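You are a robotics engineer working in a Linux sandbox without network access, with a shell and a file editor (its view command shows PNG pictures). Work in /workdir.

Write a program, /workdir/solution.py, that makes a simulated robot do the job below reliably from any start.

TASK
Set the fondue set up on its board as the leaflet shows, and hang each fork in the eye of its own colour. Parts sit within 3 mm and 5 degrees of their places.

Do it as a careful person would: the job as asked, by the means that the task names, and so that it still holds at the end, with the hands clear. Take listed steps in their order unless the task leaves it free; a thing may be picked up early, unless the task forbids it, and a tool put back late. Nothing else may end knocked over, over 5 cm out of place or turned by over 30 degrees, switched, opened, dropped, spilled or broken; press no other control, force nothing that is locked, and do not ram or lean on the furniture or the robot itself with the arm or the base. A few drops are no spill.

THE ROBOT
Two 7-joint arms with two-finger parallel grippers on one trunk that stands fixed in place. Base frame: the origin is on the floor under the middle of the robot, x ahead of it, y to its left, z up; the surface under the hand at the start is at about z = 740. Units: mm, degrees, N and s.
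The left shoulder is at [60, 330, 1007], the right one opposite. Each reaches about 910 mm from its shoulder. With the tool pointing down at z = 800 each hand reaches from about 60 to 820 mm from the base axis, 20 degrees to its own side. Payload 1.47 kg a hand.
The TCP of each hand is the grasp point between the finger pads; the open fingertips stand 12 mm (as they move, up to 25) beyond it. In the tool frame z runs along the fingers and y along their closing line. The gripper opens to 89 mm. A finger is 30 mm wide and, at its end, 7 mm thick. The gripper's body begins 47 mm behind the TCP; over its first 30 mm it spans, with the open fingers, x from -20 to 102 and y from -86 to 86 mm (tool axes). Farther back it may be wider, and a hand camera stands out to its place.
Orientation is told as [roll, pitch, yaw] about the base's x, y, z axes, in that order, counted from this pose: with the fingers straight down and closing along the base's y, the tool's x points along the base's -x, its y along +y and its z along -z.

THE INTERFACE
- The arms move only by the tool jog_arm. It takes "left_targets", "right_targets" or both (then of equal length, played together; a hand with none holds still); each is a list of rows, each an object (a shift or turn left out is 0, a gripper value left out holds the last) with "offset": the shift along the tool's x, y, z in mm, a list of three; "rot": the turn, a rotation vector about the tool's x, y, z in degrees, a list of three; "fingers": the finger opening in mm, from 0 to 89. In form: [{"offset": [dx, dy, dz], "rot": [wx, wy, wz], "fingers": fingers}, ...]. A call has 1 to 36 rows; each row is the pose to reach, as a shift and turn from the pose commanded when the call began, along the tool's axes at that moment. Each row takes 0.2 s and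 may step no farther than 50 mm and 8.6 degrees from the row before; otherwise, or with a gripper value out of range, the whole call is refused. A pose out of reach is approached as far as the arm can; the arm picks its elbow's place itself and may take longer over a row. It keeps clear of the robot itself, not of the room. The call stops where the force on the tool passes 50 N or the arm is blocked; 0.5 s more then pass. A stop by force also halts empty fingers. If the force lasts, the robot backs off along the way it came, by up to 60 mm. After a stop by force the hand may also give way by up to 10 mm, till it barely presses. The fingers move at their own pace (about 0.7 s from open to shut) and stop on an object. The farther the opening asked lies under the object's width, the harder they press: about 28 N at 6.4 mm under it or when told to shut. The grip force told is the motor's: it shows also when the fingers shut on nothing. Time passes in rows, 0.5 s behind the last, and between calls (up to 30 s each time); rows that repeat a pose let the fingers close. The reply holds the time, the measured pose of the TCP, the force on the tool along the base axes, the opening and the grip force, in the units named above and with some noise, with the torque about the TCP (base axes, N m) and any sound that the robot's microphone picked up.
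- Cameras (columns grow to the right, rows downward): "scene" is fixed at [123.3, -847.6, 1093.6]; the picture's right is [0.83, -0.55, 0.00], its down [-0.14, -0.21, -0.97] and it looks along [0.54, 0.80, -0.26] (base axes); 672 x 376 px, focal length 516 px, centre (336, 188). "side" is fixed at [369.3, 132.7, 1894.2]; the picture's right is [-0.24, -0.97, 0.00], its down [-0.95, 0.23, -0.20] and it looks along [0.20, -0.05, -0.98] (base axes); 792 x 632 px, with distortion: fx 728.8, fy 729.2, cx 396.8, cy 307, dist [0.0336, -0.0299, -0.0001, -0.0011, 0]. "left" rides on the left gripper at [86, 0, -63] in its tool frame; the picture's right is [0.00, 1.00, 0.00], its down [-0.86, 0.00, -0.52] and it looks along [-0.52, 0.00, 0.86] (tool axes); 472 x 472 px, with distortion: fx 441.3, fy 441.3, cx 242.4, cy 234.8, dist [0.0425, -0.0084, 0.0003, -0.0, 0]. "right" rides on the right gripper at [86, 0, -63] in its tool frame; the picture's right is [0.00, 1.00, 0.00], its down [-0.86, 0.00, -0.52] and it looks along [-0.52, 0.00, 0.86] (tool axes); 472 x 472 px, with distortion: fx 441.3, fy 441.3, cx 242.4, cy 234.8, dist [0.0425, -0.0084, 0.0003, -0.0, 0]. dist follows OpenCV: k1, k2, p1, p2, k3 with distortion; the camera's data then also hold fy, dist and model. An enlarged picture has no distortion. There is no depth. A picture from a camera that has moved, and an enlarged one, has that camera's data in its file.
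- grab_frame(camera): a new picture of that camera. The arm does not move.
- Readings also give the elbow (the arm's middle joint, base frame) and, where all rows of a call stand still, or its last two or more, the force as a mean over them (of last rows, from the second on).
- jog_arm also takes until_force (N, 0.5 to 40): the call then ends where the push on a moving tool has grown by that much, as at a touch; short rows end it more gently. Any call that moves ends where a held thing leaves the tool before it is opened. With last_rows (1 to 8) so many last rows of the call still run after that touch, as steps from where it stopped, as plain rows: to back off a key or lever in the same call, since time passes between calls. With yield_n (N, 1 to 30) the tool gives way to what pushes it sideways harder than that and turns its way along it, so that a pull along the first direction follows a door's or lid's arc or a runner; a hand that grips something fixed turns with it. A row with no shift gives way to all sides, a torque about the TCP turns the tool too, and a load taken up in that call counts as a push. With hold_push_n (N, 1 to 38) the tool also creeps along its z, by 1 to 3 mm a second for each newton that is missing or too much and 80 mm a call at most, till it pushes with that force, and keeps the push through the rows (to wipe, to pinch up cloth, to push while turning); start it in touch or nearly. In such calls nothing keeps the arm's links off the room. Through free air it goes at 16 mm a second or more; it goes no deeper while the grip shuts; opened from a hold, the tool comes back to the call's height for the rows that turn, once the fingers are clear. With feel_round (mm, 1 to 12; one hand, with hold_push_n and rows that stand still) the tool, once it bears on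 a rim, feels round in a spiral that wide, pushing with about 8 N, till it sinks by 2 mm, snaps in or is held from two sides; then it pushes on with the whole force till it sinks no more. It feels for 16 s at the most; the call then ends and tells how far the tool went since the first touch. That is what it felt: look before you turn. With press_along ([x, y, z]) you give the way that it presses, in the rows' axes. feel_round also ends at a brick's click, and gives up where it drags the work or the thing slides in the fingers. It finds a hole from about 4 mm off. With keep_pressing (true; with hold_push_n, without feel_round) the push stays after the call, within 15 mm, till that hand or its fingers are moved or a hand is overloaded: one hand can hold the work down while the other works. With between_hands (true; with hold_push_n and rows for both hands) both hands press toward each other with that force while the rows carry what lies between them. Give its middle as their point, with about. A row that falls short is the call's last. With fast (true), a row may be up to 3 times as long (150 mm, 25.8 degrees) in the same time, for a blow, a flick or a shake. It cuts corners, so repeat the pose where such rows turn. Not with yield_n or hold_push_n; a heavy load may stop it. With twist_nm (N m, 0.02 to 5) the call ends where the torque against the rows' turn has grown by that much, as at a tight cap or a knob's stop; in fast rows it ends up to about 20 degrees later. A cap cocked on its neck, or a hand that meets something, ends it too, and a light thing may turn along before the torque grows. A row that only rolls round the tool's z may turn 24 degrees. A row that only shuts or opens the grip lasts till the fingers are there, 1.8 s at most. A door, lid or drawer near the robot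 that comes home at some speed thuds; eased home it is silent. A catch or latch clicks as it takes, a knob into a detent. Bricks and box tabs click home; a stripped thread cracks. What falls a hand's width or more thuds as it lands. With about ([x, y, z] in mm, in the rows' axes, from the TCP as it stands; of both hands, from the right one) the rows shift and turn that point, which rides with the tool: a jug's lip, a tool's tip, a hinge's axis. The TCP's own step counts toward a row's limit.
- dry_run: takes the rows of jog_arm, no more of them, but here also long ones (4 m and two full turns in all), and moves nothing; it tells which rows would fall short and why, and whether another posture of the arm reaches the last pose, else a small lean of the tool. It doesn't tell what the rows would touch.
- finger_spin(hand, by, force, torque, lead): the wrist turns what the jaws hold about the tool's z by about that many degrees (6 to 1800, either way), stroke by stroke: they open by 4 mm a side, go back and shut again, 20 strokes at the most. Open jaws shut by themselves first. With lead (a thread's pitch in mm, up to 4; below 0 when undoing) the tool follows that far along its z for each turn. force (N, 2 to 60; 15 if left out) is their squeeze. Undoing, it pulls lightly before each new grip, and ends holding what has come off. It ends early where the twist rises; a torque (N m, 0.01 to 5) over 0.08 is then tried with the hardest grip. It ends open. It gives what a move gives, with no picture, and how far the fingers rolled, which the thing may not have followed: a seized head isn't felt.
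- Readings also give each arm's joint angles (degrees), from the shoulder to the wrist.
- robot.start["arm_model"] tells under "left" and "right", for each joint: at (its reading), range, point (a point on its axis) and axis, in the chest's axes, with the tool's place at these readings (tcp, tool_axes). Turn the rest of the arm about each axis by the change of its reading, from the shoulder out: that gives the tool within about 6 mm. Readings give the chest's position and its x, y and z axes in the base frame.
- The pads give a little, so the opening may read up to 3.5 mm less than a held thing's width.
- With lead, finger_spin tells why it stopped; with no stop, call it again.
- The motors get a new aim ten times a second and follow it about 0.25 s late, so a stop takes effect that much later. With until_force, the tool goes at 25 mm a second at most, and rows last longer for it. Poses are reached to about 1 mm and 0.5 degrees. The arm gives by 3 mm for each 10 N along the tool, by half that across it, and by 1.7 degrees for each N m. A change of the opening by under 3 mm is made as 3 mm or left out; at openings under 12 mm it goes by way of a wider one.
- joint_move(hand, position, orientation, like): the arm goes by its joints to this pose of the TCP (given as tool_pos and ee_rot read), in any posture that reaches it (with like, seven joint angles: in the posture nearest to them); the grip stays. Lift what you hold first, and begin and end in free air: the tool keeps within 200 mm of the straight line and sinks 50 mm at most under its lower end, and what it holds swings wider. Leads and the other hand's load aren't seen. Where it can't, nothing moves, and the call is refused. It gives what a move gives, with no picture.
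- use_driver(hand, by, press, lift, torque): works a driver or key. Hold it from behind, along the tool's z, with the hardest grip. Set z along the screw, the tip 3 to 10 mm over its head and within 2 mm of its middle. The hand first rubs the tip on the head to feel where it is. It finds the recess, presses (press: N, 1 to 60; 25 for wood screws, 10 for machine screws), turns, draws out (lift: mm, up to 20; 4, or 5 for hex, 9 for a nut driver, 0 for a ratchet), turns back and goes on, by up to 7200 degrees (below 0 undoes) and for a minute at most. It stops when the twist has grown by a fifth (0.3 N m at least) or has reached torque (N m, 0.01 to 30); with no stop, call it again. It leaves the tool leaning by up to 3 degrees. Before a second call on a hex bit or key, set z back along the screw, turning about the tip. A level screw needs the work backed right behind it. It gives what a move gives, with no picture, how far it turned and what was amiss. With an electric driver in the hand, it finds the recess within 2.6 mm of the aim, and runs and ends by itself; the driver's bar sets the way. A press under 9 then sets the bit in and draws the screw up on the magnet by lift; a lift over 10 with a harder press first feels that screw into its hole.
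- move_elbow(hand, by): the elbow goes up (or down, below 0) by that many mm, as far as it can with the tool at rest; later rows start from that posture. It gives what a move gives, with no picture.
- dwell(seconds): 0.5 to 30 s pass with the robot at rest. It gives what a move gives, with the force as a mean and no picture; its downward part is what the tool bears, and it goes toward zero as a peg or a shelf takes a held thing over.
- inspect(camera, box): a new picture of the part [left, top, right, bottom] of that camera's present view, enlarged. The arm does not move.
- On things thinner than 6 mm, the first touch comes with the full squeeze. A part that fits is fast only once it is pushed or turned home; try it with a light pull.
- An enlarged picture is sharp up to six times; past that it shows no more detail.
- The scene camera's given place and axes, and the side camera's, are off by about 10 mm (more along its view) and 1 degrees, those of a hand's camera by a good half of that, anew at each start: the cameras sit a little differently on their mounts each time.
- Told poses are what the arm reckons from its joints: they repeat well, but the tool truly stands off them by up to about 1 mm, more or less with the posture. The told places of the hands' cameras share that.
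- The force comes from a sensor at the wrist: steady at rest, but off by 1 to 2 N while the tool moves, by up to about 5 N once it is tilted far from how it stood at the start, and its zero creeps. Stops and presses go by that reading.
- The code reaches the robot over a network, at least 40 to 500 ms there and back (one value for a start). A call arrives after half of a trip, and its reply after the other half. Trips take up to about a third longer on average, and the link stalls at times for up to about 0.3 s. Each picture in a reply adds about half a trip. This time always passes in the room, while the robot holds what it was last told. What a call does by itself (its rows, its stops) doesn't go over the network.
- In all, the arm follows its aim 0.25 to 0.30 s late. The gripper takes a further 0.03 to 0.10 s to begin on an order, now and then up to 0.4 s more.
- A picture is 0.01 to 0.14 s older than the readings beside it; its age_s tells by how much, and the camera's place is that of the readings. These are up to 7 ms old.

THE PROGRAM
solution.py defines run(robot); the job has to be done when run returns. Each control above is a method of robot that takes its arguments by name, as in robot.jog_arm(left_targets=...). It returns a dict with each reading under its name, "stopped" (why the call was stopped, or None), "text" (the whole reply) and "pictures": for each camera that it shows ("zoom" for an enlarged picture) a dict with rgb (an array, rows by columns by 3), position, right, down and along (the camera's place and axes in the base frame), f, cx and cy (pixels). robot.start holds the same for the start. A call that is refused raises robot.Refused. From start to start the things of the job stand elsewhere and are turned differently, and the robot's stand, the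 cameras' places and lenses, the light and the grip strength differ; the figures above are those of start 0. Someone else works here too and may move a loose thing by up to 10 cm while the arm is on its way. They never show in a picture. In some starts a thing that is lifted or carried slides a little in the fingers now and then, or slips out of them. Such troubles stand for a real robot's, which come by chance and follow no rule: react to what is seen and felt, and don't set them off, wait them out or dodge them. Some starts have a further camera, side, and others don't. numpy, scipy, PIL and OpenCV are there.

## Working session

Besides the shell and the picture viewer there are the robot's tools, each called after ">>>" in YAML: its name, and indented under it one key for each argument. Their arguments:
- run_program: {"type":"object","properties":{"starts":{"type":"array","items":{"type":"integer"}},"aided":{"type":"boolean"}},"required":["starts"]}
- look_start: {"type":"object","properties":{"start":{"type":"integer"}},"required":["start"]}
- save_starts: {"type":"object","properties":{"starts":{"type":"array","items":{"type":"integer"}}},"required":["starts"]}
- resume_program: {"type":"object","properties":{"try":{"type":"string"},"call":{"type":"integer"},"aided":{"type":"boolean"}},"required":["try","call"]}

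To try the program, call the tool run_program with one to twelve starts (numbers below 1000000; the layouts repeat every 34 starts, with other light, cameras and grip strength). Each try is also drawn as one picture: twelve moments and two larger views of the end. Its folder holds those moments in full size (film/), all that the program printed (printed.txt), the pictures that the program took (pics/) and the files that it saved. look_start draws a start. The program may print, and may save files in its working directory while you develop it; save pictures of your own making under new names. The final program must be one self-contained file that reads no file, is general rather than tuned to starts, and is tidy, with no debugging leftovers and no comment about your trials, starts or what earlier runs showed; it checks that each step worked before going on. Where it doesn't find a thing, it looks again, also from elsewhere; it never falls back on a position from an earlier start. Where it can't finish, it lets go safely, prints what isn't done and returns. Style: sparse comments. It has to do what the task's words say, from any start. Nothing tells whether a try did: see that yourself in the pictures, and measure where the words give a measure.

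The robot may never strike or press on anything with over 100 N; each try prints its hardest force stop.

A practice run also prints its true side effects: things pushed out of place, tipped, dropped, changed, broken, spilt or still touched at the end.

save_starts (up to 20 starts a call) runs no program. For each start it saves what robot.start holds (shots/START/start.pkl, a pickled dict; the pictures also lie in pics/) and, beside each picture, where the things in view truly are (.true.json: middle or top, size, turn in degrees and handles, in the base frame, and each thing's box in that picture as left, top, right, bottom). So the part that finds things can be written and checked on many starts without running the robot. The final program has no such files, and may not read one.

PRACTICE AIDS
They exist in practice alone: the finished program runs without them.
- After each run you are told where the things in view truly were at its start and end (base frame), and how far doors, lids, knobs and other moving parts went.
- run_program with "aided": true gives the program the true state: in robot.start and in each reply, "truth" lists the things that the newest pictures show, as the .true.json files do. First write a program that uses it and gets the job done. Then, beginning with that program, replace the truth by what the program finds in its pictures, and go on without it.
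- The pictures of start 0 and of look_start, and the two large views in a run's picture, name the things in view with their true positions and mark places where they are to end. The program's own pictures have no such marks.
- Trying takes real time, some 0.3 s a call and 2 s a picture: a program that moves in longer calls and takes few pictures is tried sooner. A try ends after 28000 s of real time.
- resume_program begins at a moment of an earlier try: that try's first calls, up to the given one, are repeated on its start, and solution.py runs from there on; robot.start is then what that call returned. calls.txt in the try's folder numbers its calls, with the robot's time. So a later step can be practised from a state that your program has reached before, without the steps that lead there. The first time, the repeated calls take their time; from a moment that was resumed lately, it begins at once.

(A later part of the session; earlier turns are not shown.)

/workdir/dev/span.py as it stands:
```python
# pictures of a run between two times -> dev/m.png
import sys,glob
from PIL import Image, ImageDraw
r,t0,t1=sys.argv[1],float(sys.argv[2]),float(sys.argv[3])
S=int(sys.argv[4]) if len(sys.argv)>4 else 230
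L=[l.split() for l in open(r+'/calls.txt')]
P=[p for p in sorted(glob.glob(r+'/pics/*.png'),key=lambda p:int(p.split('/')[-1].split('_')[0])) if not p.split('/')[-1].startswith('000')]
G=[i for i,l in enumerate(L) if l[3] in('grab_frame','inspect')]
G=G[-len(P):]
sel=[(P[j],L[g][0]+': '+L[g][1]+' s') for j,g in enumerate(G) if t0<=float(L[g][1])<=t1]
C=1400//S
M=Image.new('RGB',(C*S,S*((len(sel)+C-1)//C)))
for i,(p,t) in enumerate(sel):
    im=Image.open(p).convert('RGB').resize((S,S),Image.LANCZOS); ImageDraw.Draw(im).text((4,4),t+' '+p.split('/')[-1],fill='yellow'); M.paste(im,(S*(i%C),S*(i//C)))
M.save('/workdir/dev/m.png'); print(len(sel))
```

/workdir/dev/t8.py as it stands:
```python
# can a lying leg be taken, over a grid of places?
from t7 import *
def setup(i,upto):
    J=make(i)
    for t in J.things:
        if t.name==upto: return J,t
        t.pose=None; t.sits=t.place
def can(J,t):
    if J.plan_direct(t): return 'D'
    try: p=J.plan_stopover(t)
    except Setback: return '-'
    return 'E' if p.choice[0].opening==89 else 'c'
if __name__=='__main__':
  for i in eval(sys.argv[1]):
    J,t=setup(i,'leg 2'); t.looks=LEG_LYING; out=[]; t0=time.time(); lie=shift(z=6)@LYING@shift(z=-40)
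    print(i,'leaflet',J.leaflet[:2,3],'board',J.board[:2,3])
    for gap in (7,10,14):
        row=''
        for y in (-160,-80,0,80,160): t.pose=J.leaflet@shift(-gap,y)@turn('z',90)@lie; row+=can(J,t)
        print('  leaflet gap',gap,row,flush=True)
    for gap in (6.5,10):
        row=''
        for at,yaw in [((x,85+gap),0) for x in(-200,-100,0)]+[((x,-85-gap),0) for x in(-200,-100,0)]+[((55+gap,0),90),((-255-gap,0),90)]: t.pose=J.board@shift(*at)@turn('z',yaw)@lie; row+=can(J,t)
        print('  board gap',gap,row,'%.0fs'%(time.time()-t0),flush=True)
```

View /workdir/dev/m_789.png

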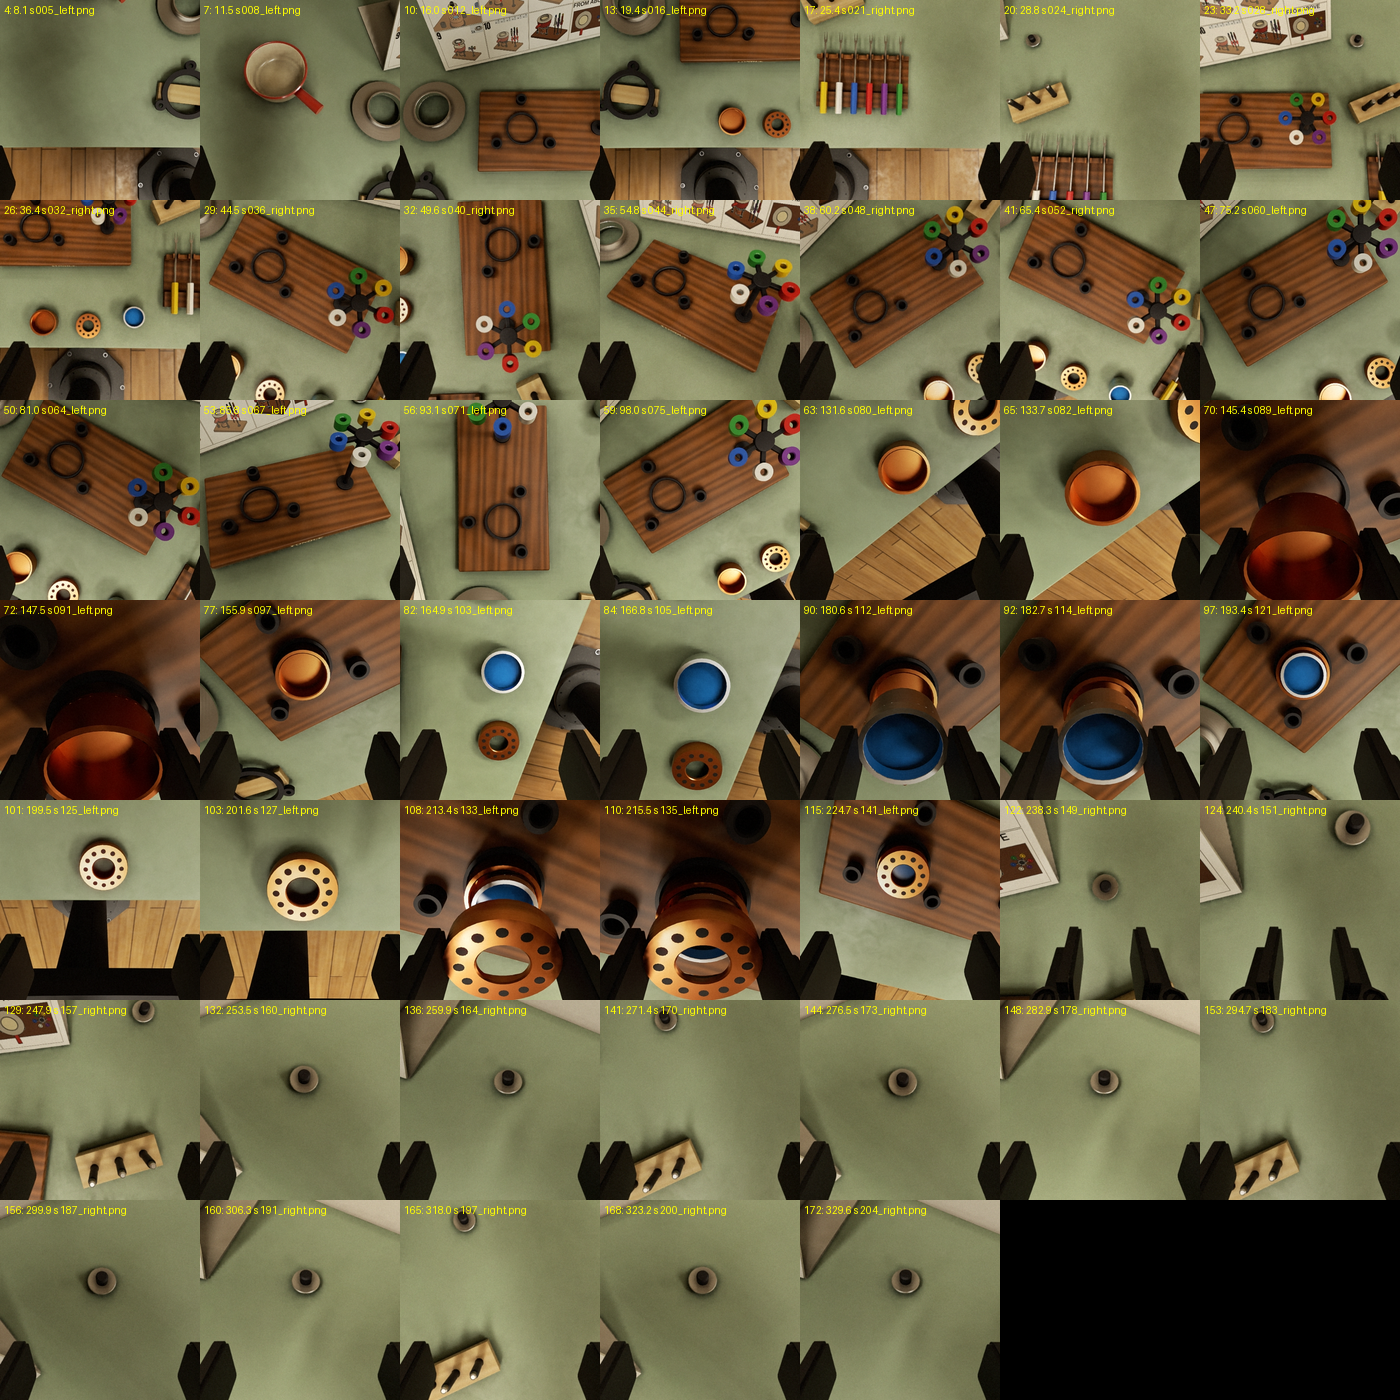

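```bash
cd /workdir && cat src/b_arm.py
```

```text
# ---------------------------------------------------------------- arms

FINGERS_DOWN = np.diag([-1.0, 1.0, -1.0])
AMPLE = 30.0  # a margin beyond this earns a plan nothing more
FINGER_BALLS = 12


def fingertip(opening):
    """How far the fingertips stand beyond the TCP."""
    return np.interp(opening, (0, 12, 30, 47, 60, 75, 89), (24.1, 24.8, 24.4, 23.1, 20.8, 17.1, 12.4))


def tool_balls(opening):
    """Balls (x, y, z, radius) that cover the gripper; the fingers' come first."""
    tip, half = fingertip(opening), opening / 2
    finger = ((11.5, 3.5, 4, 4), (8, 7, 21, 8), (6, 11, 42, 11))
    balls = [(i * x, j * (half + y), tip - z, r) for x, y, z, r in finger for i in (1, -1) for j in (1, -1)]
    balls += [(0, j * (30 + 0.42 * opening), -62, 21) for j in (1, -1)]
    balls += [(0, 0, -68, 22), (0, 28, -105, 38), (0, -28, -105, 38), (-42, 0, -100, 30),
              (88, 0, -66, 22), (56, 0, -98, 16), (0, 0, -165, 48), (0, 0, -240, 52)]
    return np.array(balls)


def prism(pose, top, radius=0.0, half=(0.0, 0.0), lean=0.0):
    """An obstacle that rises from the table: a rounded rectangle, which may lean along its x."""
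    return np.array([pose[0, 3], pose[1, 3], np.radians(yaw_of(pose)), *half, radius, top, lean])


def rod(a, b, radius, top):
    way = (b - a)[:2]
    return np.array([*(a + b)[:2] / 2, np.arctan2(way[1], way[0]), length(way) / 2, 0, radius, top, 0])


def grown(obstacles, wider, higher=0.0):
    return [obstacle + (0, 0, 0, 0, 0, wider, higher, 0) for obstacle in obstacles]


def room_gaps(centres, radii, obstacles):
    x, y, z = np.moveaxis(centres.astype(np.float32), -1, 0)
    gaps = np.full(x.shape, 500, np.float32)
    for cx, cy, yaw, half_x, half_y, radius, top, lean in np.float32(obstacles):
        c, s, dx, dy = np.cos(yaw), np.sin(yaw), x - cx, y - cy
        u = np.abs(c * dx + s * dy - lean * (np.clip(z, TABLE, top) - TABLE)) - half_x
        v = np.abs(c * dy - s * dx) - half_y
        side = np.hypot(np.maximum(u, 0), np.maximum(v, 0)) - radius
        gaps = np.minimum(gaps, np.hypot(np.maximum(side, 0), np.maximum(z - top, 0)))
    return gaps - radii


def tool_gap(poses, opening, obstacles):
    """Clearance of the gripper. The fingers are meant to come near things, and so count less."""
    balls = tool_balls(opening)
    centres = apply(poses, balls[:, :3])
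    gaps = room_gaps(centres, balls[:, 3], obstacles)
    body = np.minimum(gaps, centres[..., 2] - balls[:, 3] - TABLE)[..., FINGER_BALLS:]
    return np.minimum(4 * gaps[..., :FINGER_BALLS].min(-1), 1.5 * body.min(-1))


def segment_gaps(points, a, b):
    along = np.clip(((points - a) * (b - a)).sum(-1) / ((b - a) ** 2).sum(-1), 0, 1)
    return length(points - a - along[..., None] * (b - a))


class Chain:
    """The joints of one arm; every method takes a batch of postures (radians)."""

    def __init__(self, model, chest):
        self.zero = np.radians(model["at"])
        self.low, self.high = np.radians(model["range"]).T
        self.points = apply(chest, model["point"])
        self.axes = unit(np.array(model["axis"]) @ chest[:3, :3].T)
        self.tool = chest @ frame(model["tcp"], Rotation.from_matrix(np.transpose(model["tool_axes"])).as_matrix())
        self.skews = [np.cross(np.eye(3), axis) for axis in self.axes]

    def forward(self, q):
        spin, move = np.tile(np.eye(3), (len(q), 1, 1)), np.zeros((len(q), 3))
        axes, joints = np.zeros((2, len(q), 7, 3))
        for i, skew in enumerate(self.skews):
            axes[:, i], joints[:, i] = spin @ self.axes[i], spin @ self.points[i] + move
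            angle = (q[:, i] - self.zero[i])[:, None, None]
            spin = spin @ (np.eye(3) + np.sin(angle) * skew + (1 - np.cos(angle)) * (skew @ skew))
            move = joints[:, i] - spin @ self.points[i]
        poses = np.tile(np.eye(4), (len(q), 1, 1))
        poses[:, :3, :3], poses[:, :3, 3] = spin @ self.tool[:3, :3], spin @ self.tool[:3, 3] + move
        jacobians = np.concatenate([np.cross(axes, poses[:, None, :3, 3] - joints) / 1000, axes], 2)
        return poses, np.swapaxes(jacobians, 1, 2), joints

    def solve(self, q, goals, steps):
        """Least joint motion towards the goals, which is also how the arm follows rows."""
        for _ in range(steps):
            poses, jac, _ = self.forward(q)
            spins = goals[..., :3, :3] @ np.swapaxes(poses[:, :3, :3], 1, 2)
            error = np.c_[(goals[..., :3, 3] - poses[:, :3, 3]) / 1000, Rotation.from_matrix(spins).as_rotvec()]
            back = np.swapaxes(jac, 1, 2)
            step = (back @ np.linalg.solve(jac @ back + 1e-5 * np.eye(6), error[..., None]))[..., 0]
            q = np.clip(q + step / np.maximum(1, np.abs(step).max(1, keepdims=True) / 0.5), self.low, self.high)
        return q, length(error) < 2e-3

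    def limb_balls(self, joints):
        elbow, wrist = joints[:, 3:4], joints[:, 4:5]
        shares = np.array([0, 0.3, 0.55, 0.8, 1])[:, None]
        return elbow + (wrist - elbow) * shares, np.array([62, 70, 60, 45, 50.0])

    def own_gap(self, poses, joints, balls):
        """Clearance of the wrist, the gripper and its load from the rest of this arm."""
        limbs, radii = self.limb_balls(joints)
        centres = np.concatenate([apply(poses, balls[:, :3]), limbs[:, 3:]], 1)
        radii = np.r_[balls[:, 3], radii[3:]]
        shoulder = joints[:, :1]
        foot = segment_gaps(centres, shoulder - (0, 0, 300), shoulder) - radii - 68
        upper = segment_gaps(centres, shoulder, joints[:, 2:3]) - radii - 55
        fore = segment_gaps(centres, joints[:, 3:4], joints[:, 4:5]) - radii - 42
        fore = fore[:, :-2][:, balls[:, 2] > -150]
        return np.minimum(np.minimum(foot, upper).min(1), fore.min(1))

    def margin(self, q, opening, obstacles):
        poses, jac, joints = self.forward(q)
        limits = np.degrees(np.minimum(q - self.low, self.high - q).min(1))
        ease = np.sqrt(np.abs(np.linalg.eigvalsh(jac @ np.swapaxes(jac, 1, 2))[:, 0]))
        limbs, radii = self.limb_balls(joints)
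        room = room_gaps(limbs, radii, obstacles).min(1)
        above = (limbs[..., 2] - radii).min(1) - TABLE - 80
        own = self.own_gap(poses, joints, tool_balls(opening))
        return np.min([2.5 * limits, 450 * ease, room - 10, above, own], 0)


@dataclass
class Plan:
    hand: "Hand"
    choice: object
    posture: np.ndarray
    margin: float = 0.0
    score: float = 0.0


class Hand:
    """One arm with its gripper and camera."""

    def __init__(self, robot, readings, name):
        self.robot, self.readings, self.name = robot, readings, name
        self.side = 1 if name == "left" else -1
        chest = frame(readings["chest position"], np.transpose(readings["chest axes"]))
        self.chain = Chain(readings["arm_model"][name], chest)
        self.shoulder = self.chain.points[0]
        self.aim = self.pose
        self.opening = self.gap
        self.width = 0.0  # of what it is meant to hold
        self.mount = np.eye(4)
        self.balance = np.ones(3, np.float32)
        self.other = None

    @property
    def pose(self):
        spin = Rotation.from_euler("xyz", self.readings[f"{self.name}_ee_rot"], degrees=True).as_matrix()
        return frame(self.readings[f"{self.name}_tool_pos"], spin @ FINGERS_DOWN)

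    @property
    def posture(self):
        return np.radians(self.readings[f"{self.name}_joint angles"])

    @property
    def gap(self):
        return self.readings[f"{self.name}_finger_gap"]

    @property
    def busy(self):
        return self.opening == 0

    @property
    def pinches(self):
        return self.busy and self.gap > 1.5

    @property
    def holds(self):
        return self.pinches and abs(self.gap - self.width) < 4.5

    def bearing(self, pose):
        return np.degrees(np.arctan2(pose[1, 3] - self.shoulder[1], pose[0, 3] - self.shoulder[0]))

    def call(self, control, **arguments):
        try:
            reply = getattr(self.robot, control)(**arguments)
        except self.robot.Refused as refusal:
            raise Setback(f"{control} was refused: {refusal}") from None
        self.readings.update({key: value for key, value in reply.items() if key.startswith(("left_", "right_"))})
        return reply

    def follow(self, poses, **options):
        """Runs through the poses; gives why it stopped, or None."""
        size = 36 if options else 22
        for first in range(0, len(poses), size):
            batch = poses[first:first + size]
            sixes = [as_six(inverse(self.aim) @ pose) for pose in batch]
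            rows = [{"offset": six[:3].tolist(), "rot": six[3:].tolist()} for six in sixes]
            stopped = self.call("jog_arm", **{f"{self.name}_targets": rows}, **options)["stopped"]
            self.aim = batch[-1]
            if stopped:
                self.aim = self.pose
                return stopped
        return None

    def move(self, *goals, pace=40.0):
        """Straight moves through free air."""
        poses = [self.aim]
        for goal in goals:
            distance, angle = apart(poses[-1], goal)
            count = int(1.3 * max(distance / pace, angle / min(8, pace / 4))) + 1
            shares = np.arange(1, count + 1) / count
            poses += list(between(poses[-1], goal, shares - 0.045 * np.sin(2 * np.pi * shares)))
        stopped = self.follow(poses[1:] + [poses[-1]] * 2)
        distance, angle = apart(self.pose, goals[-1])
        if stopped:
            raise Setback(stopped)
        if distance > 6 or angle > 3:
            self.aim = self.pose
            raise OutOfReach(f"the {self.name} hand fell short by {distance:.0f} mm and {angle:.0f} degrees")
        self.aim = between(self.aim, self.pose, [0.3])[0]

    def feel(self, goal, force, pace=2.0):
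        """A slow straight move that ends at a touch; tells whether it touched."""
        distance, angle = apart(self.aim, goal)
        count = int(max(distance / pace, angle / 2)) + 1
        poses = list(between(self.aim, goal, np.arange(1, count + 1) / count))
        return self.follow(poses + [goal] * 2, until_force=force) is not None

    def look(self, box=None):
        if box is None:
            return View(self.call("grab_frame", camera=self.name)["pictures"][self.name], self)
        return View(self.call("inspect", camera=self.name, box=box)["pictures"]["zoom"], self)

    def fingers(self, opening):
        self.opening = float(np.clip(opening, 0, 89))
        self.call("jog_arm", **{f"{self.name}_targets": [{"fingers": self.opening}]})

    def seeds(self, goals):
        """Postures from which to search for each goal: the elbow swung both ways, the wrist both ways."""
        bearings = np.arctan2(goals[:, 1, 3] - self.shoulder[1], goals[:, 0, 3] - self.shoulder[0])
        rolls = bearings - np.arctan2(goals[:, 1, 0], goals[:, 0, 0])
        shapes = [(-0.9 * swing, -0.2, swing, 1.9, flip, 1.1 if flip == 0 else -0.8, flip)
                  for swing in (0, 0.6, -0.6, 1.3, -1.3) for flip in (0, 2.6, -2.6)]
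        q = np.tile(shapes, (len(goals), 1, 1))
        q[..., 0] += bearings[:, None]
        q[..., 6] = wrap(q[..., 6] + rolls[:, None], 2 * np.pi)
        return np.concatenate([np.clip(q, self.chain.low, self.chain.high),
                               np.tile(self.posture, (len(goals), 1, 1))], 1)

    def rate(self, paths, opening, obstacles):
        """For each path of poses: the best posture to begin with, and the least margin along it."""
        seeds = self.seeds(paths[:, 0])
        owner = np.repeat(np.arange(len(paths)), seeds.shape[1])
        first, reached = self.chain.solve(seeds.reshape(-1, 7), paths[owner, 0], 16)
        q, margins = first.copy(), np.where(reached, AMPLE, -1.0)
        for step in range(paths.shape[1]):
            live = margins > 0
            if not live.any():
                break
            q[live], reached = self.chain.solve(q[live], paths[owner[live], step], 4)
            here = np.where(reached, self.chain.margin(q[live], opening, obstacles), -1)
            margins[live] = np.minimum(margins[live], here)
        detour = length(first - self.posture) + 2 * np.abs(first[:, 2]) + np.abs(first[:, 4])
        best = (margins - 0.8 * detour).reshape(len(paths), -1).argmax(1) + np.arange(len(paths)) * seeds.shape[1]
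        return first[best], margins[best], 0.8 * detour[best]

    def way_gap(self, q, load, obstacles, brink):
        poses, _, joints = self.chain.forward(q)
        balls = np.vstack([tool_balls(max(self.opening, self.gap)), load])
        limbs, radii = self.chain.limb_balls(joints)
        centres, radii = np.concatenate([apply(poses, balls[:, :3]), limbs], 1), np.r_[balls[:, 3], radii]
        room = np.minimum(room_gaps(centres, radii, obstacles), centres[..., 2] - radii - TABLE - 60)
        headroom = np.maximum(1330 - centres[..., 2], 620 - centres[..., 0]) + 60 - radii
        other = (length(centres[:, :, None] - self.other.balls()[:, :3]) - self.other.balls()[:, 3]).min(2) - radii
        over = apply(poses, load[:, :3])[..., 0].min(1, initial=1000) - brink
        return np.min([*np.min([room, headroom, other], 2), over, self.chain.own_gap(poses, joints, balls) + 20], 0)

    def balls(self):
        poses, _, joints = self.chain.forward(self.posture[None])
        tool, (limbs, radii) = tool_balls(89)[FINGER_BALLS - 4:], self.chain.limb_balls(joints)
        return np.vstack([np.c_[apply(poses[0], tool[:, :3]), tool[:, 3]], np.c_[limbs[0], radii],
                          np.r_[self.shoulder, 80], np.r_[joints[0, :3:2].mean(0), 70]])

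    def prisms(self):
        """What the other arm has to keep out of; an arm that is not busy will make way."""
        limbs = [prism(shift(x, y), z + radius, radius) for x, y, z, radius in self.balls()] if self.busy else []
        return limbs + [prism(frame(self.shoulder), self.shoulder[2] + 200, 110)]

    def way_up(self, q, *surroundings):
        """How far the tool has to rise from this posture to be in free air, and the posture there."""
        lifts = np.arange(0, 161, 20)
        goals = np.array([shift(z=lift) for lift in lifts]) @ self.chain.forward(q[None])[0]
        postures, reached = self.chain.solve(np.tile(q, (len(lifts), 1)), goals, 8)
        merits = np.minimum(self.way_gap(postures, *surroundings), 35) - lifts / 20
        best = (merits - 1000 * ~reached).argmax()
        return lifts[best], postures[best]

    def travel(self, goal, obstacles, load=np.zeros((0, 4)), brink=0.0):
        """Goes by the joints, round the obstacles, to a posture or the free air over it; loads stay over the table."""
        lift = self.way_up(self.posture, load, obstacles, brink)[0]
        if lift:
            with suppress(OutOfReach):
                self.move(shift(z=lift) @ self.aim)
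        start, goal, shares = self.posture, self.way_up(goal, load, obstacles, brink)[1], np.linspace(0, 1, 13)[:, None]
        wanted = min(40, self.way_gap(np.array([start, goal]), load, obstacles, brink).min() - 4)
        random = np.random.default_rng(0)
        routes = []
        for spread in (0, 0.25, 0.5, 0.8):
            vias = (start + goal) / 2 + spread * random.normal(size=(90 if spread else 1, 7))
            vias = np.clip(vias, self.chain.low + 0.1, self.chain.high - 0.1)[:, None]
            ways = np.concatenate([start + (vias - start) * shares, vias + (goal - vias) * shares[1:]], 1)
            gaps = self.way_gap(ways.reshape(-1, 7), load, obstacles, brink).reshape(len(ways), -1).min(1)
            lengths = length(np.diff(ways, axis=1)).sum(1)
            routes += [(min(gap, wanted), -far, way) for gap, far, way in zip(gaps, lengths, ways)]
            gap, _, way = max(routes, key=lambda route: route[:2])
            if gap >= wanted:
                break
        if gap < min(15, wanted):
            raise OutOfReach(f"the {self.name} arm has no free way")
        self.hop(way)

    def hop(self, way):
        poses = self.chain.forward(way)[0]
        line = np.linspace(0, 1, len(way))[:, None]
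        straight = np.abs(way - way[0] - (way[-1] - way[0]) * line).max() < 0.03
        bulge = segment_gaps(poses[:, :3, 3], poses[0, :3, 3], poses[-1, :3, 3] + 0.01).max()
        sag = min(poses[0, 2, 3], poses[-1, 2, 3]) - poses[:, 2, 3].min()
        if len(way) < 3 or (straight and bulge < 90 and sag < 25):
            angles = Rotation.from_matrix(poses[-1, :3, :3] @ FINGERS_DOWN).as_euler("xyz", degrees=True)
            try:
                stopped = self.call("joint_move", hand=self.name, position=poses[-1, :3, 3].tolist(),
                                    orientation=angles.tolist(), like=np.degrees(way[-1]).tolist())["stopped"]
            except Setback:
                if len(way) < 3:
                    return self.move(poses[-1])
            else:
                self.aim = self.pose if stopped else poses[-1]
                if stopped:
                    raise Setback(stopped)
                return
        self.hop(way[:len(way) // 2 + 1])
        self.hop(way[len(way) // 2:])


def worth(margin):
    return np.minimum(margin, AMPLE) - 2 * np.maximum(0, 10 - margin)


def choose(options, steps, opening, obstacles):
    """The best plan among options (cost, hand, choice, key poses); None if none will do."""
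    best = None
    for hand in dict.fromkeys(option[1] for option in options):
        own = [option for option in options if option[1] is hand]
        keys = np.array([option[3] for option in own])
        stretch = length(apply(keys, [(0, 0, -247)])[..., 0, :] - hand.shoulder).max(1)
        near = np.flatnonzero(stretch < 720)
        if not len(near):
            continue
        keys = keys[near]
        legs = [between(keys[:, i], keys[:, i + 1], np.arange(1, n + 1) / n) for i, n in enumerate(steps)]
        paths = np.concatenate([keys[:, :1]] + legs, 1)
        around = obstacles + hand.other.prisms()
        gaps = tool_gap(paths, opening, around).min(1)
        costs = np.array([own[i][0] for i in near])
        hopes = worth(gaps) + worth((716 - stretch[near]) * 1.2) - costs
        order = [i for i in np.argsort(-hopes, kind="stable") if gaps[i] > 2]
        for first in range(0, min(len(order), 320), 40):
            batch = order[first:first + 40]
            if best and best.score + 6 >= hopes[batch[0]]:
                break
            postures, margins, detours = hand.rate(paths[batch], opening, around)
            for i, posture, margin, detour in zip(batch, postures, margins, detours):
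                score = worth(gaps[i]) + worth(margin) - costs[i] - detour
                if margin > 2 and (best is None or score > best.score):
                    best = Plan(hand, own[near[i]][2], posture, min(margin, gaps[i]), score)
    return best
```

```bash
cd /workdir && cat src/e_things.py; sed -n 1,200p src/a_base.py
```

```text
# ---------------------------------------------------------------- grips and things

LYING = turn("y", -90)


@dataclass(eq=False)
class Grip:
    cost: float
    pose: np.ndarray  # of the tool, in the thing's frame
    width: float  # between the pads
    opening: float  # that clears the thing
    rough: bool = False  # the thing turns as it likes between the closing pads, so the width is a guess

    def clears(self, pose):
        """Whether the fingers are above the table when the thing has this pose."""
        tips = [(x, 0, fingertip(self.width)) for x in (15, -15)]
        return apply(pose @ self.pose, tips)[:, 2].min() > TABLE + 0.6


def pinch(bearing, tilt, low, top, width):
    """The tool's pose across a part's z axis; the pads bear on it between the heights low and top."""
    angle = np.radians(tilt)
    back = np.clip(0.4 * (top - low) / np.tan(max(angle, 0.01)), 7, 15 * np.cos(angle))
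    return turn("z", bearing) @ shift(-back, 0, low) @ pointing(0, tilt) @ shift(15, 0, -fingertip(width))


def round_grips(low, top, width, opening, tilts):
    return [Grip(0.35 * tilt, pinch(bearing, tilt, low, top, width), width, opening)
            for bearing in range(-180, 180, 15) for tilt in tilts]


def ring_grips():
    depths = [(0, -9, 0), (4, -9, 12), (9, -9, 24), (8, 0.8, 0)]
    return [Grip(cost, turn("z", lug + angle) @ shift(46.2) @ pinch(bearing, tilt, low, 7, 15), 14.5, 27)
            for lug in (90, 210, 330) for angle in (45, 60, 75) for bearing in (90, -90) for cost, low, tilt in depths]


def pot_grips():
    """Grips on the rim. They cost more where the camera looks away from the pot, and on the side of the fork tree."""
    rim = shift(63.5, 0, 68) @ turn("y", 10)
    return [Grip(0.45 * abs(tilt - 12) + 0.03 * abs(angle) + 8 * (angle * bearing > 7200) + 7 * (angle < -30),
                 turn("z", 180 + angle) @ rim @ pinch(bearing, tilt, -24 - tilt / 5, 0, 6), 7.5, 26)
            for angle in range(-135, 136, 15) for bearing in (90, -90) for tilt in (0, 15, 30)]


def end_grips(height, width, opening, depths, tilts):
    """Grips on a rod that lies with its x axis up; the camera looks along it, past its upper end."""
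    return [Grip(abs(tilt - tilts[0]) + 2 * (depths[0] - depth),
                 shift(-depth, 0, height) @ pointing(180, tilt) @ shift(-15, 0, -fingertip(width)), width, opening)
            for tilt in tilts for depth in depths]


def cross_grips(heights, width, opening, depths):
    """Grips from above on a lying rod."""
    return [Grip(0.3 * tilt + 3 * i + 2 * (depths[0] - depth),
                 shift(z=height) @ inverse(LYING) @ pinch(bearing, tilt, -depth, 6, width), width, opening)
            for i, height in enumerate(heights) for depth in depths for bearing in (0, 180) for tilt in (0, 15, 30, 45)]


def lengthwise_grips():
    """Grips on the two ends of a lying leg, for when it has rolled against something or out of easy reach."""
    rises = [(tilt, back, back * np.tan(np.radians(tilt))) for tilt in (0, 8, 14, 20, 28, 38, 50, 58)
             for back in range(0, 28, 3) if back < 30 * np.cos(np.radians(tilt)) - 1]
    return [Grip(6 + 0.1 * tilt + 0.6 * rise ** 2 + 0.3 * abs(back - 15) * (tilt < 10) + 8 * (back == 0),
                 shift(z=40) @ inverse(LYING) @ turn("z", side) @ shift(-back, 0, -5) @ pointing(0, tilt)
                 @ shift(15, 0, -fingertip(80)), 80, 89)
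            for side in (90, -90) for tilt, back, rise in rises if rise < 6.2]


def waist_grips(height, width):
    """Grips on a round part that lies over; they close on its level diameter, about which it is then righted."""
    return [Grip(0.4 * abs(aside) + 1.5 * (8 - depth),
                 shift(z=height) @ pointing(bearing, tilt) @ shift(aside, 0, depth - fingertip(width)),
                 width, width + 16)
            for bearing in (0, 180) for tilt in range(-180, 180, 10) for depth in (8, 4) for aside in (0, 9, -9)]


def rests(shape, height=0.0, pose=np.eye(4)):
    """(pose at x = y = 0, looks) on the table and on the board."""
    raised = replace(shape, paint=[("ground" if colour == "table" else colour, patch) for colour, patch in shape.paint])
    return [(shift(z=TABLE + height) @ pose, shape), (shift(z=TABLE + BOARD_TOP + height) @ pose, raised)]


def tipped_rests(shape, colours, radius, centre, heights):
    """The rests of a round part that lies over, from its centre's height at each lean. Its sides mirror the table."""
    found = []
    for lean, height in heights.items():
        pose = turn("y", -lean) @ shift(z=-centre)
        inner, outer = (apply(inverse(pose), discs(0, r, count=12)) for r in (0.5 * radius, 1.3 * radius + 8))
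        paint = [(colour, inner) for colour in colours] + [("table", outer)]
        found += rests(replace(shape, paint=paint, reach=radius * (lean < 180), contrast=0.62), height, pose)
    return found


@dataclass
class Rod:
    """What more there is to a long thing, which is stood up in the hand if it lies."""

    tail: Shape  # tells one end from the other
    end_grips: list


@dataclass(eq=False)
class Kind:
    shape: Shape
    radius: float
    extent: tuple  # along its z axis
    centre: float  # the height on its axis about which it is sought
    engage: float  # how deep it goes into its place
    grips: list  # while it stands
    rests: list  # the ways in which it may lie; the first is how it is laid out
    lying_grips: list = ()  # families of grips in which it can be moved while it lies over
    weight: float = 0.5
    period: float = 0.0  # the turn that brings it into the same place again; 0 if any will do
    sure: float = 0.67  # edges that agree as well as this are its own
    rod: Rod = None

    @property
    def hangs(self):
        return self.extent[0] < 0

    @property
    def sweep(self):
        return 126 if self.shape is POT else self.radius

    def depth(self, pose):
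        """How far it reaches below its origin."""
        return self.radius * np.sin(np.radians(lean_of(pose))) - min(np.multiply(self.extent, pose[2, 2]))

    def unrolled(self, pose):
        """The pose in the turn about its own axis that the grips reckon with, if that turn does not show."""
        if self.period or lean_of(pose) < 8:
            return pose
        return unrolled(pose) if lean_of(pose) < 172 else pose @ turn("z", yaw_of(pose))

    def middle(self, pose):
        return apply(pose, [(30 * (self.shape is POT), 0, self.centre)])[0]

    def viewpoint(self, pose, tool):
        view = viewpoint(self.middle(pose), tool, 200 + self.sweep * 0.8)
        return at_height(view, max(view[2, 3], TABLE + 170, tool[2, 3] + 60))

    def axis(self, pose, count):
        return apply(pose, np.outer(np.linspace(*self.extent, count), (0, 0, 1)))

    def rough_grips(self, pose):
        """Families of grips that take a lying thing askew."""
        def family(points, bearings, width, opening):
            floor, yaw = pose[2, 3] - self.depth(pose), yaw_of(pose)
            return [Grip(0.3 * tilt, inverse(pose) @ standing(x, y, floor, yaw) @ pinch(bearing, tilt, 1.5, 12, width),
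                         width, opening, True)
                    for x, y, _ in points for bearing in bearings for tilt in (0, 12, 24, 36, 48, 58)]

        if not self.rod:
            span = np.hypot(2 * self.radius, self.extent[1])
            return [family([self.middle(pose)], range(-180, 180, 15), 0.7 * span, min(span + 12, 89))]
        points = apply(pose, [(0, 0, self.centre + along) for along in (-24, -8, 8, 24)])
        return [family(points, (skew, -skew, 180 + skew, 180 - skew), 12, 22 + 0.8 * skew) for skew in (0, 15, 30, 45)]

    def balls(self, pose):
        return np.c_[self.axis(pose, 7), np.full(7, self.radius + 8)]

    def prisms(self, pose, lower=0.0):
        a, b = self.axis(pose, 2)
        top = max(a[2], b[2]) + self.radius * np.sin(np.radians(lean_of(pose))) - lower
        prisms = [rod(a, b, self.radius, top)]
        if self.shape is POT:
            prisms.append(rod(*apply(pose, [(75, 0, 58), (115, 0, 58)]), 12, top + lower))
        return prisms


@dataclass(eq=False)
class Thing:
    name: str
    kind: Kind
    place: np.ndarray  # in the board's frame
    pose: np.ndarray = None  # while it is loose and in sight
    looks: Shape = None  # as it lies there
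    sits: np.ndarray = None  # in the board's frame, once it is in place
    holder: list = field(default_factory=list)
    misses: list = field(default_factory=list)  # (hand, pose of its grip) of the tries that came to nothing
    blanks: list = field(default_factory=list)  # poses at which it was seen, and then could not be taken
    placings: int = 0

    def fits(self, pose, board):
        distance, angle = apart(turned_like(board @ self.place, pose, self.kind.period), pose)
        return distance < 2.6 and angle < (2.5 if self.placings < 3 else 4)

    def settle(self, pose, board):
        """Records that it sits in its place, if this pose is near enough to that."""
        if self.fits(pose, board):
            self.sits = inverse(board) @ pose
        return self.sits is not None


def fondue_set(board):
    """The things in the leaflet's order; of like things, the far ones come first."""
    def far_first(at):
        return -apply(board, [(*at, 0)])[0, :2] @ (1, 0.5)

    def stove(z, yaw=0):
        return standing(STOVE_X, 0, z, yaw)

    def fork(shape):
        ends = end_grips(29.5, 12.5, 22, (10.8, 8, 5.3, 4), (60, 64, 56, 68, 52))
        grips = [replace(grip, pose=turn("z", yaw) @ grip.pose) for yaw in range(0, 360, 15) for grip in ends[::4]]
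        shaft = [replace(grip, cost=grip.cost + 15) for grip in cross_grips((-60, -85, -110), 3.6, 14, (5.3, 4))]
        return Kind(shape, 6.5, (-150, 35), 0, 115, grips, rests(shape, RACK, LYING)[:1] + rests(shape, 6.5, LYING),
                    [cross_grips((-15, -28, 5, 22), 12.5, 22, (8, 5.3, 4)), shaft], sure=0.6, rod=Rod(SHAFT, ends))

    wood, steel = ["not table", "wood"], ["not ground"]
    bowl = Kind(BOWL, 29, (0, 26), 18, 6, round_grips(9, 25, 57.5, 74, (0, 12, 24, 36)),
                rests(BOWL) + tipped_rests(BOWL, wood, 29, 18, {90: 29, 180: 8}), [waist_grips(13, 57.5)])
    tin = Kind(TIN, 23.5, (0, 32), 22, 23, round_grips(24.5, 31.5, 46.5, 62, (0, 10, 20, 30)),
               rests(TIN) + tipped_rests(TIN, steel, 23.5, 22, {90: 23.5, 180: 10}), [waist_grips(16, 46.5)])
    cover = Kind(COVER, 29, (0, 14), 10, 10, round_grips(2.5, 13, 57.5, 74, (0, 12, 24, 33)),
                 rests(COVER) + tipped_rests(COVER, wood, 29, 10, {90: 29, 180: 4}), [waist_grips(5.5, 57.5)])
    snuffer = Kind(SNUFFER, 19, (0, 24), 11, 6, round_grips(12, 23, 15.5, 32, (0, 12, 24, 36, 46)),
                   rests(SNUFFER) + tipped_rests(SNUFFER, steel, 19, 11, {129: 13.1, 180: 13}),
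                   [waist_grips(7.5, 37.5)])
    leg = Kind(LEG, 6, (0, 80), 35, 18, round_grips(46, 70, 11.5, 28, (12, 24, 36, 48, 57)),
               rests(LEG_IN_BLOCK, 5)[:1] + rests(LEG_LYING, 6, LYING @ shift(z=-35)) + rests(LEG),
               [cross_grips((35, 20, 55), 11.5, 28, (4.8, 3.5)), lengthwise_grips()],
               sure=0.48, rod=Rod(PIN, end_grips(62, 11.5, 28, (4.8, 3.5), (52, 48, 56, 60, 44))))
    ring = Kind(RING, 74, (0, 8), 6, 10, ring_grips(), rests(RING, 12)[:1] + rests(RING), weight=1, period=120)
    pot = Kind(POT, 66, (0, 69), 48, 10, pot_grips(), rests(POT), weight=4.5, period=360)
    guard = Kind(GUARD, 68, (0, 26), 18, 10, round_grips(13.5, 25, 78.5, 89, (0, 10, 20, 30)), rests(GUARD), weight=1)
    forks = {colour: fork(fork_shape(colour)) for colour in EYES}
    return [Thing("burner bowl", bowl, stove(20)), Thing("fuel tin", tin, stove(24)),
            Thing("burner cover", cover, stove(46)), Thing("snuffer", snuffer, stove(54)),
            *[Thing(f"leg {i + 1}", leg, shift(*at, 20)) for i, at in enumerate(sorted(SOCKETS, key=far_first))],
            Thing("stove ring", ring, stove(90)), Thing("pot", pot, stove(90, -90)),
            Thing("splash guard", guard, stove(149)),
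            *[Thing(f"{colour} fork", forks[colour], shift(*EYES[colour], EYE_TOP + 35))
              for colour in sorted(EYES, key=lambda colour: far_first(EYES[colour]))]]
"""Sets up the fondue set on its board and hangs each fork in the eye of its colour.

Lengths are in mm and angles in degrees. Poses are 4 x 4 matrices in the base frame.
"""
import itertools
from contextlib import suppress
from copy import copy
from dataclasses import dataclass, field, replace
from functools import cache, cached_property, partial

import cv2
import numpy as np
from scipy.optimize import least_squares
from scipy.spatial.transform import Rotation

TABLE = 740.0


class Setback(Exception):
    """A step did not work; it may be tried again."""


class OutOfReach(Setback):
    """An arm does not get where it should; it has not touched anything."""


class DeadEnd(Setback):
    """Trying again is unlikely to help."""


# ---------------------------------------------------------------- poses

def frame(position=(0, 0, 0), rotation=None):
    pose = np.eye(4)
    pose[:3, 3] = position
    if rotation is not None:
        pose[:3, :3] = rotation
    return pose


def shift(x=0.0, y=0.0, z=0.0):
    return frame((x, y, z))


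def turn(axis, angle):
    c, s = np.cos(np.radians(angle)), np.sin(np.radians(angle))
    i, j = {"x": (1, 2), "y": (2, 0), "z": (0, 1)}[axis]
    pose = np.eye(4)
    pose[i, i], pose[i, j], pose[j, i], pose[j, j] = c, -s, s, c
    return pose


def nudge(sixes):
    """The pose for a shift and a rotation vector, or a stack of poses for a stack of them."""
    poses = np.tile(np.eye(4), sixes.shape[:-1] + (1, 1))
    poses[..., :3, :3] = Rotation.from_rotvec(sixes[..., 3:], degrees=True).as_matrix()
    poses[..., :3, 3] = sixes[..., :3]
    return poses


def as_six(pose):
    return np.r_[pose[:3, 3], Rotation.from_matrix(pose[:3, :3]).as_rotvec(degrees=True)]


def standing(x, y, z, yaw=0.0):
    return shift(x, y, z) @ turn("z", yaw)


def pointing(bearing, tilt):
    """Fingers down, then tilted towards the bearing; the camera is on that side."""
    return turn("z", bearing) @ turn("y", -tilt) @ turn("x", 180)


def at_height(pose, z):
    return shift(z=z - pose[2, 3]) @ pose


def inverse(pose):
    return np.linalg.inv(pose)


def apply(pose, points):
    return np.asarray(points, float) @ np.swapaxes(pose[..., :3, :3], -1, -2) + pose[..., None, :3, 3]


def yaw_of(pose):
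    return np.degrees(np.arctan2(-pose[0, 1], pose[1, 1]))


def lean_of(pose):
    return np.degrees(np.arccos(np.clip(pose[2, 2], -1, 1)))


def lies(pose):
    return lean_of(pose) > 40


def unrolled(pose):
    """The pose turned about its own z so that its x points as far up as it can."""
    return pose @ turn("z", np.degrees(np.arctan2(pose[2, 1], pose[2, 0])))


def turned_like(place, pose, period):
    """The place, in that one of its equal turns that is nearest to the pose."""
    swing = yaw_of(pose) - yaw_of(place)
    return place @ turn("z", swing - wrap(swing, period) if period else swing)


def wrap(angle, period=360.0):
    return (angle + period / 2) % period - period / 2


def length(vectors):
    return np.linalg.norm(vectors, axis=-1)


def unit(vectors):
    return vectors / (length(vectors)[..., None] + 1e-9)


def apart(a, b):
    six = as_six(inverse(a) @ b)
    return length(six[:3]), length(six[3:])


def offset(a, b):
    """Level distance between two poses."""
    return length(a[:2, 3] - b[:2, 3])


def between(a, b, shares):
    """Poses on the straight way from a to b; both may be stacks of poses."""
    shares = np.asarray(shares, float)[:, None]
    spin = Rotation.from_matrix(np.swapaxes(a[..., :3, :3], -1, -2) @ b[..., :3, :3]).as_rotvec()
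    spins = spin[..., None, :] * shares
    poses = np.zeros(spins.shape[:-1] + (4, 4))
    turns = Rotation.from_rotvec(spins.reshape(-1, 3)).as_matrix().reshape(spins.shape + (3,))
    poses[..., :3, :3] = a[..., None, :3, :3] @ turns
    poses[..., 3] = a[..., None, :, 3] + (b - a)[..., None, :, 3] * shares
    return poses
```

```bash
cd /workdir; nproc; cat dev/mc1.py; echo ------; cat dev/mc0.py | head -60; ls shots | tr '\n' ' '; ls shots/0; grep -c . runs/055_start788/calls.txt; grep dwell runs/055_start78[89]/calls.txt runs/055_start79*/calls.txt
```

```text
2
from t8 import *
import copy as _c
def state(i,name,cache={}):
    if i not in cache: cache[i]=make(i)
    J=_c.copy(cache[i]); J.things=[replace(t,misses=[]) for t in J.things]
    for t in J.things:
        if t.name==name: return J,t
        t.pose=None; t.sits=t.place
def chain(J,t):
    s=''
    for _ in range(5):
        if J.plan_direct(t): return s+'D'
        p=J.plan_stopover(t)
        c='s'
        if not p and lies(t.pose): p=J.plan_rescue(t); c='R%.0f'%p.choice[0].opening if p and p.choice[0].rough else 'r'
        if not p: return s+'-'
        s+=c; P=t.kind.unrolled(p.choice[2]); l=lean_of(P)
        if not t.kind.rod and l<45: P=standing(*P[:2,3],TABLE,yaw_of(P))
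        elif t.name=='snuffer' and abs(l-90)<5: P=standing(*P[:2,3],0,yaw_of(P))@t.kind.rests[2][0]
        t.pose=P
    return s+'-'
if __name__=='__main__':
    part,tag=sys.argv[1:3]; S=pickle.load(open('mc%s.pkl'%part,'rb')); res={}
    only=None
    if len(sys.argv)>3: only={k for k,v in pickle.load(open('mcr_%s_%s.pkl'%(sys.argv[3],part),'rb')).items() if v.endswith('-')}
    for n,(i,name,P,j,on) in enumerate(S):
        if only is not None and n not in only: continue
        J,t=state(i,name); t.pose=t.kind.unrolled(P); t.looks=t.kind.rests[j][1]; t0=time.time()
        res[n]=r=chain(J,t); m=t.kind.middle(P); rel=apply(inverse(J.board),[m])[0]
        if r.endswith('-') or only is not None: print(part,n,i,name,r,'on' if on else '','lean %.0f'%lean_of(P),m[:2].round(),'rel',rel[:2].round(),'yaw %.0f'%yaw_of(P),'%.0fs'%(time.time()-t0),flush=True)
    pickle.dump(res,open('mcr_%s_%s.pkl'%(tag,part),'wb')); print(len(res),'fail',sum(v.endswith('-') for v in res.values()))
------
# make drop samples: (layout, thing name, pose, rest index)
from t8 import *
rng=np.random.default_rng(int(sys.argv[1])); out=[]
for i in range(int(sys.argv[1]),34,2):
    J=make(i)
    for t in J.things:
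        k=t.kind
        if t.name in('stove ring','pot','splash guard') or (k.hangs and rng.random()<0.6):
            t.pose=None; t.sits=t.place; continue
        p=J.plan_direct(t)
        if p is not None:
            way=np.array([w[:3,3] for w in p.choice[1]]) if not k.hangs else np.linspace(t.pose[:3,3],(J.board@t.place)[:3,3],9)
            obs=J.obstacles(but=t); n=0
            for _ in range(400):
                s=rng.uniform(0,8); a=way[int(s)]+(way[int(s)+1]-way[int(s)])*(s%1); xy=a[:2]+rng.normal(size=2)*45
                rel=apply(inverse(J.board),[(*xy,0)])[0]; on=abs(rel[1])<75 and -245<rel[0]<45
                R_=[(j,r) for j,(r,l) in enumerate(k.rests) if (j>0 or not k.rod) and (lies(r) or not k.rod)]
                R_=[(j,r) for j,r in R_ if (j%2==(0 if k.rod else 1))==on]
                j,r=R_[rng.integers(len(R_))]
                P=standing(*xy,0,rng.uniform(0,360))@r
                ax=k.axis(P,9); rad=k.radius if not k.hangs else 4
                ob=obs[1:] if on else obs
                if on: ob=[prism(J.board,TABLE+145,10)]+ob[1:]+[prism(J.board@shift(STOVE_X),TABLE+26,35)]
                else: ob=[ob[0],prism(J.board,TABLE+145,10)]+ob[2:]
                if room_gaps(ax*(1,1,0),rad,ob).min()<0 or xy[0]<J.brink+20: continue
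                out.append((i,t.name,P,j,on)); n+=1
                if n>=(2 if k.shape is LEG else 1): break
        t.pose=None; t.sits=t.place
pickle.dump(out,open('mc%s.pkl'%sys.argv[1],'wb')); print(len(out))
0 1 10 11 12 13 14 15 16 17 18 19 2 20 21 22 23 24 25 26 27 28 29 3 30 31 32 33 4 5 6 7 757 8 9 pics
start.pkl
992
runs/055_start788/calls.txt:157 294.5 s dwell
runs/055_start788/calls.txt:677 1208.3 s dwell
runs/055_start788/calls.txt:869 1548.6 s dwell
runs/055_start791/calls.txt:147 270.1 s dwell
runs/055_start791/calls.txt:219 393.1 s dwell
runs/055_start791/calls.txt:269 485.2 s dwell
runs/055_start793/calls.txt:70 142.1 s dwell
runs/055_start793/calls.txt:299 559.5 s dwell
runs/055_start793/calls.txt:351 652.6 s dwell
```

```bash
cd /workdir && python dev/span.py runs/055_start788 100 1800 100; ls runs/055_start788/pics | wc -l
```

```text
229
502
```

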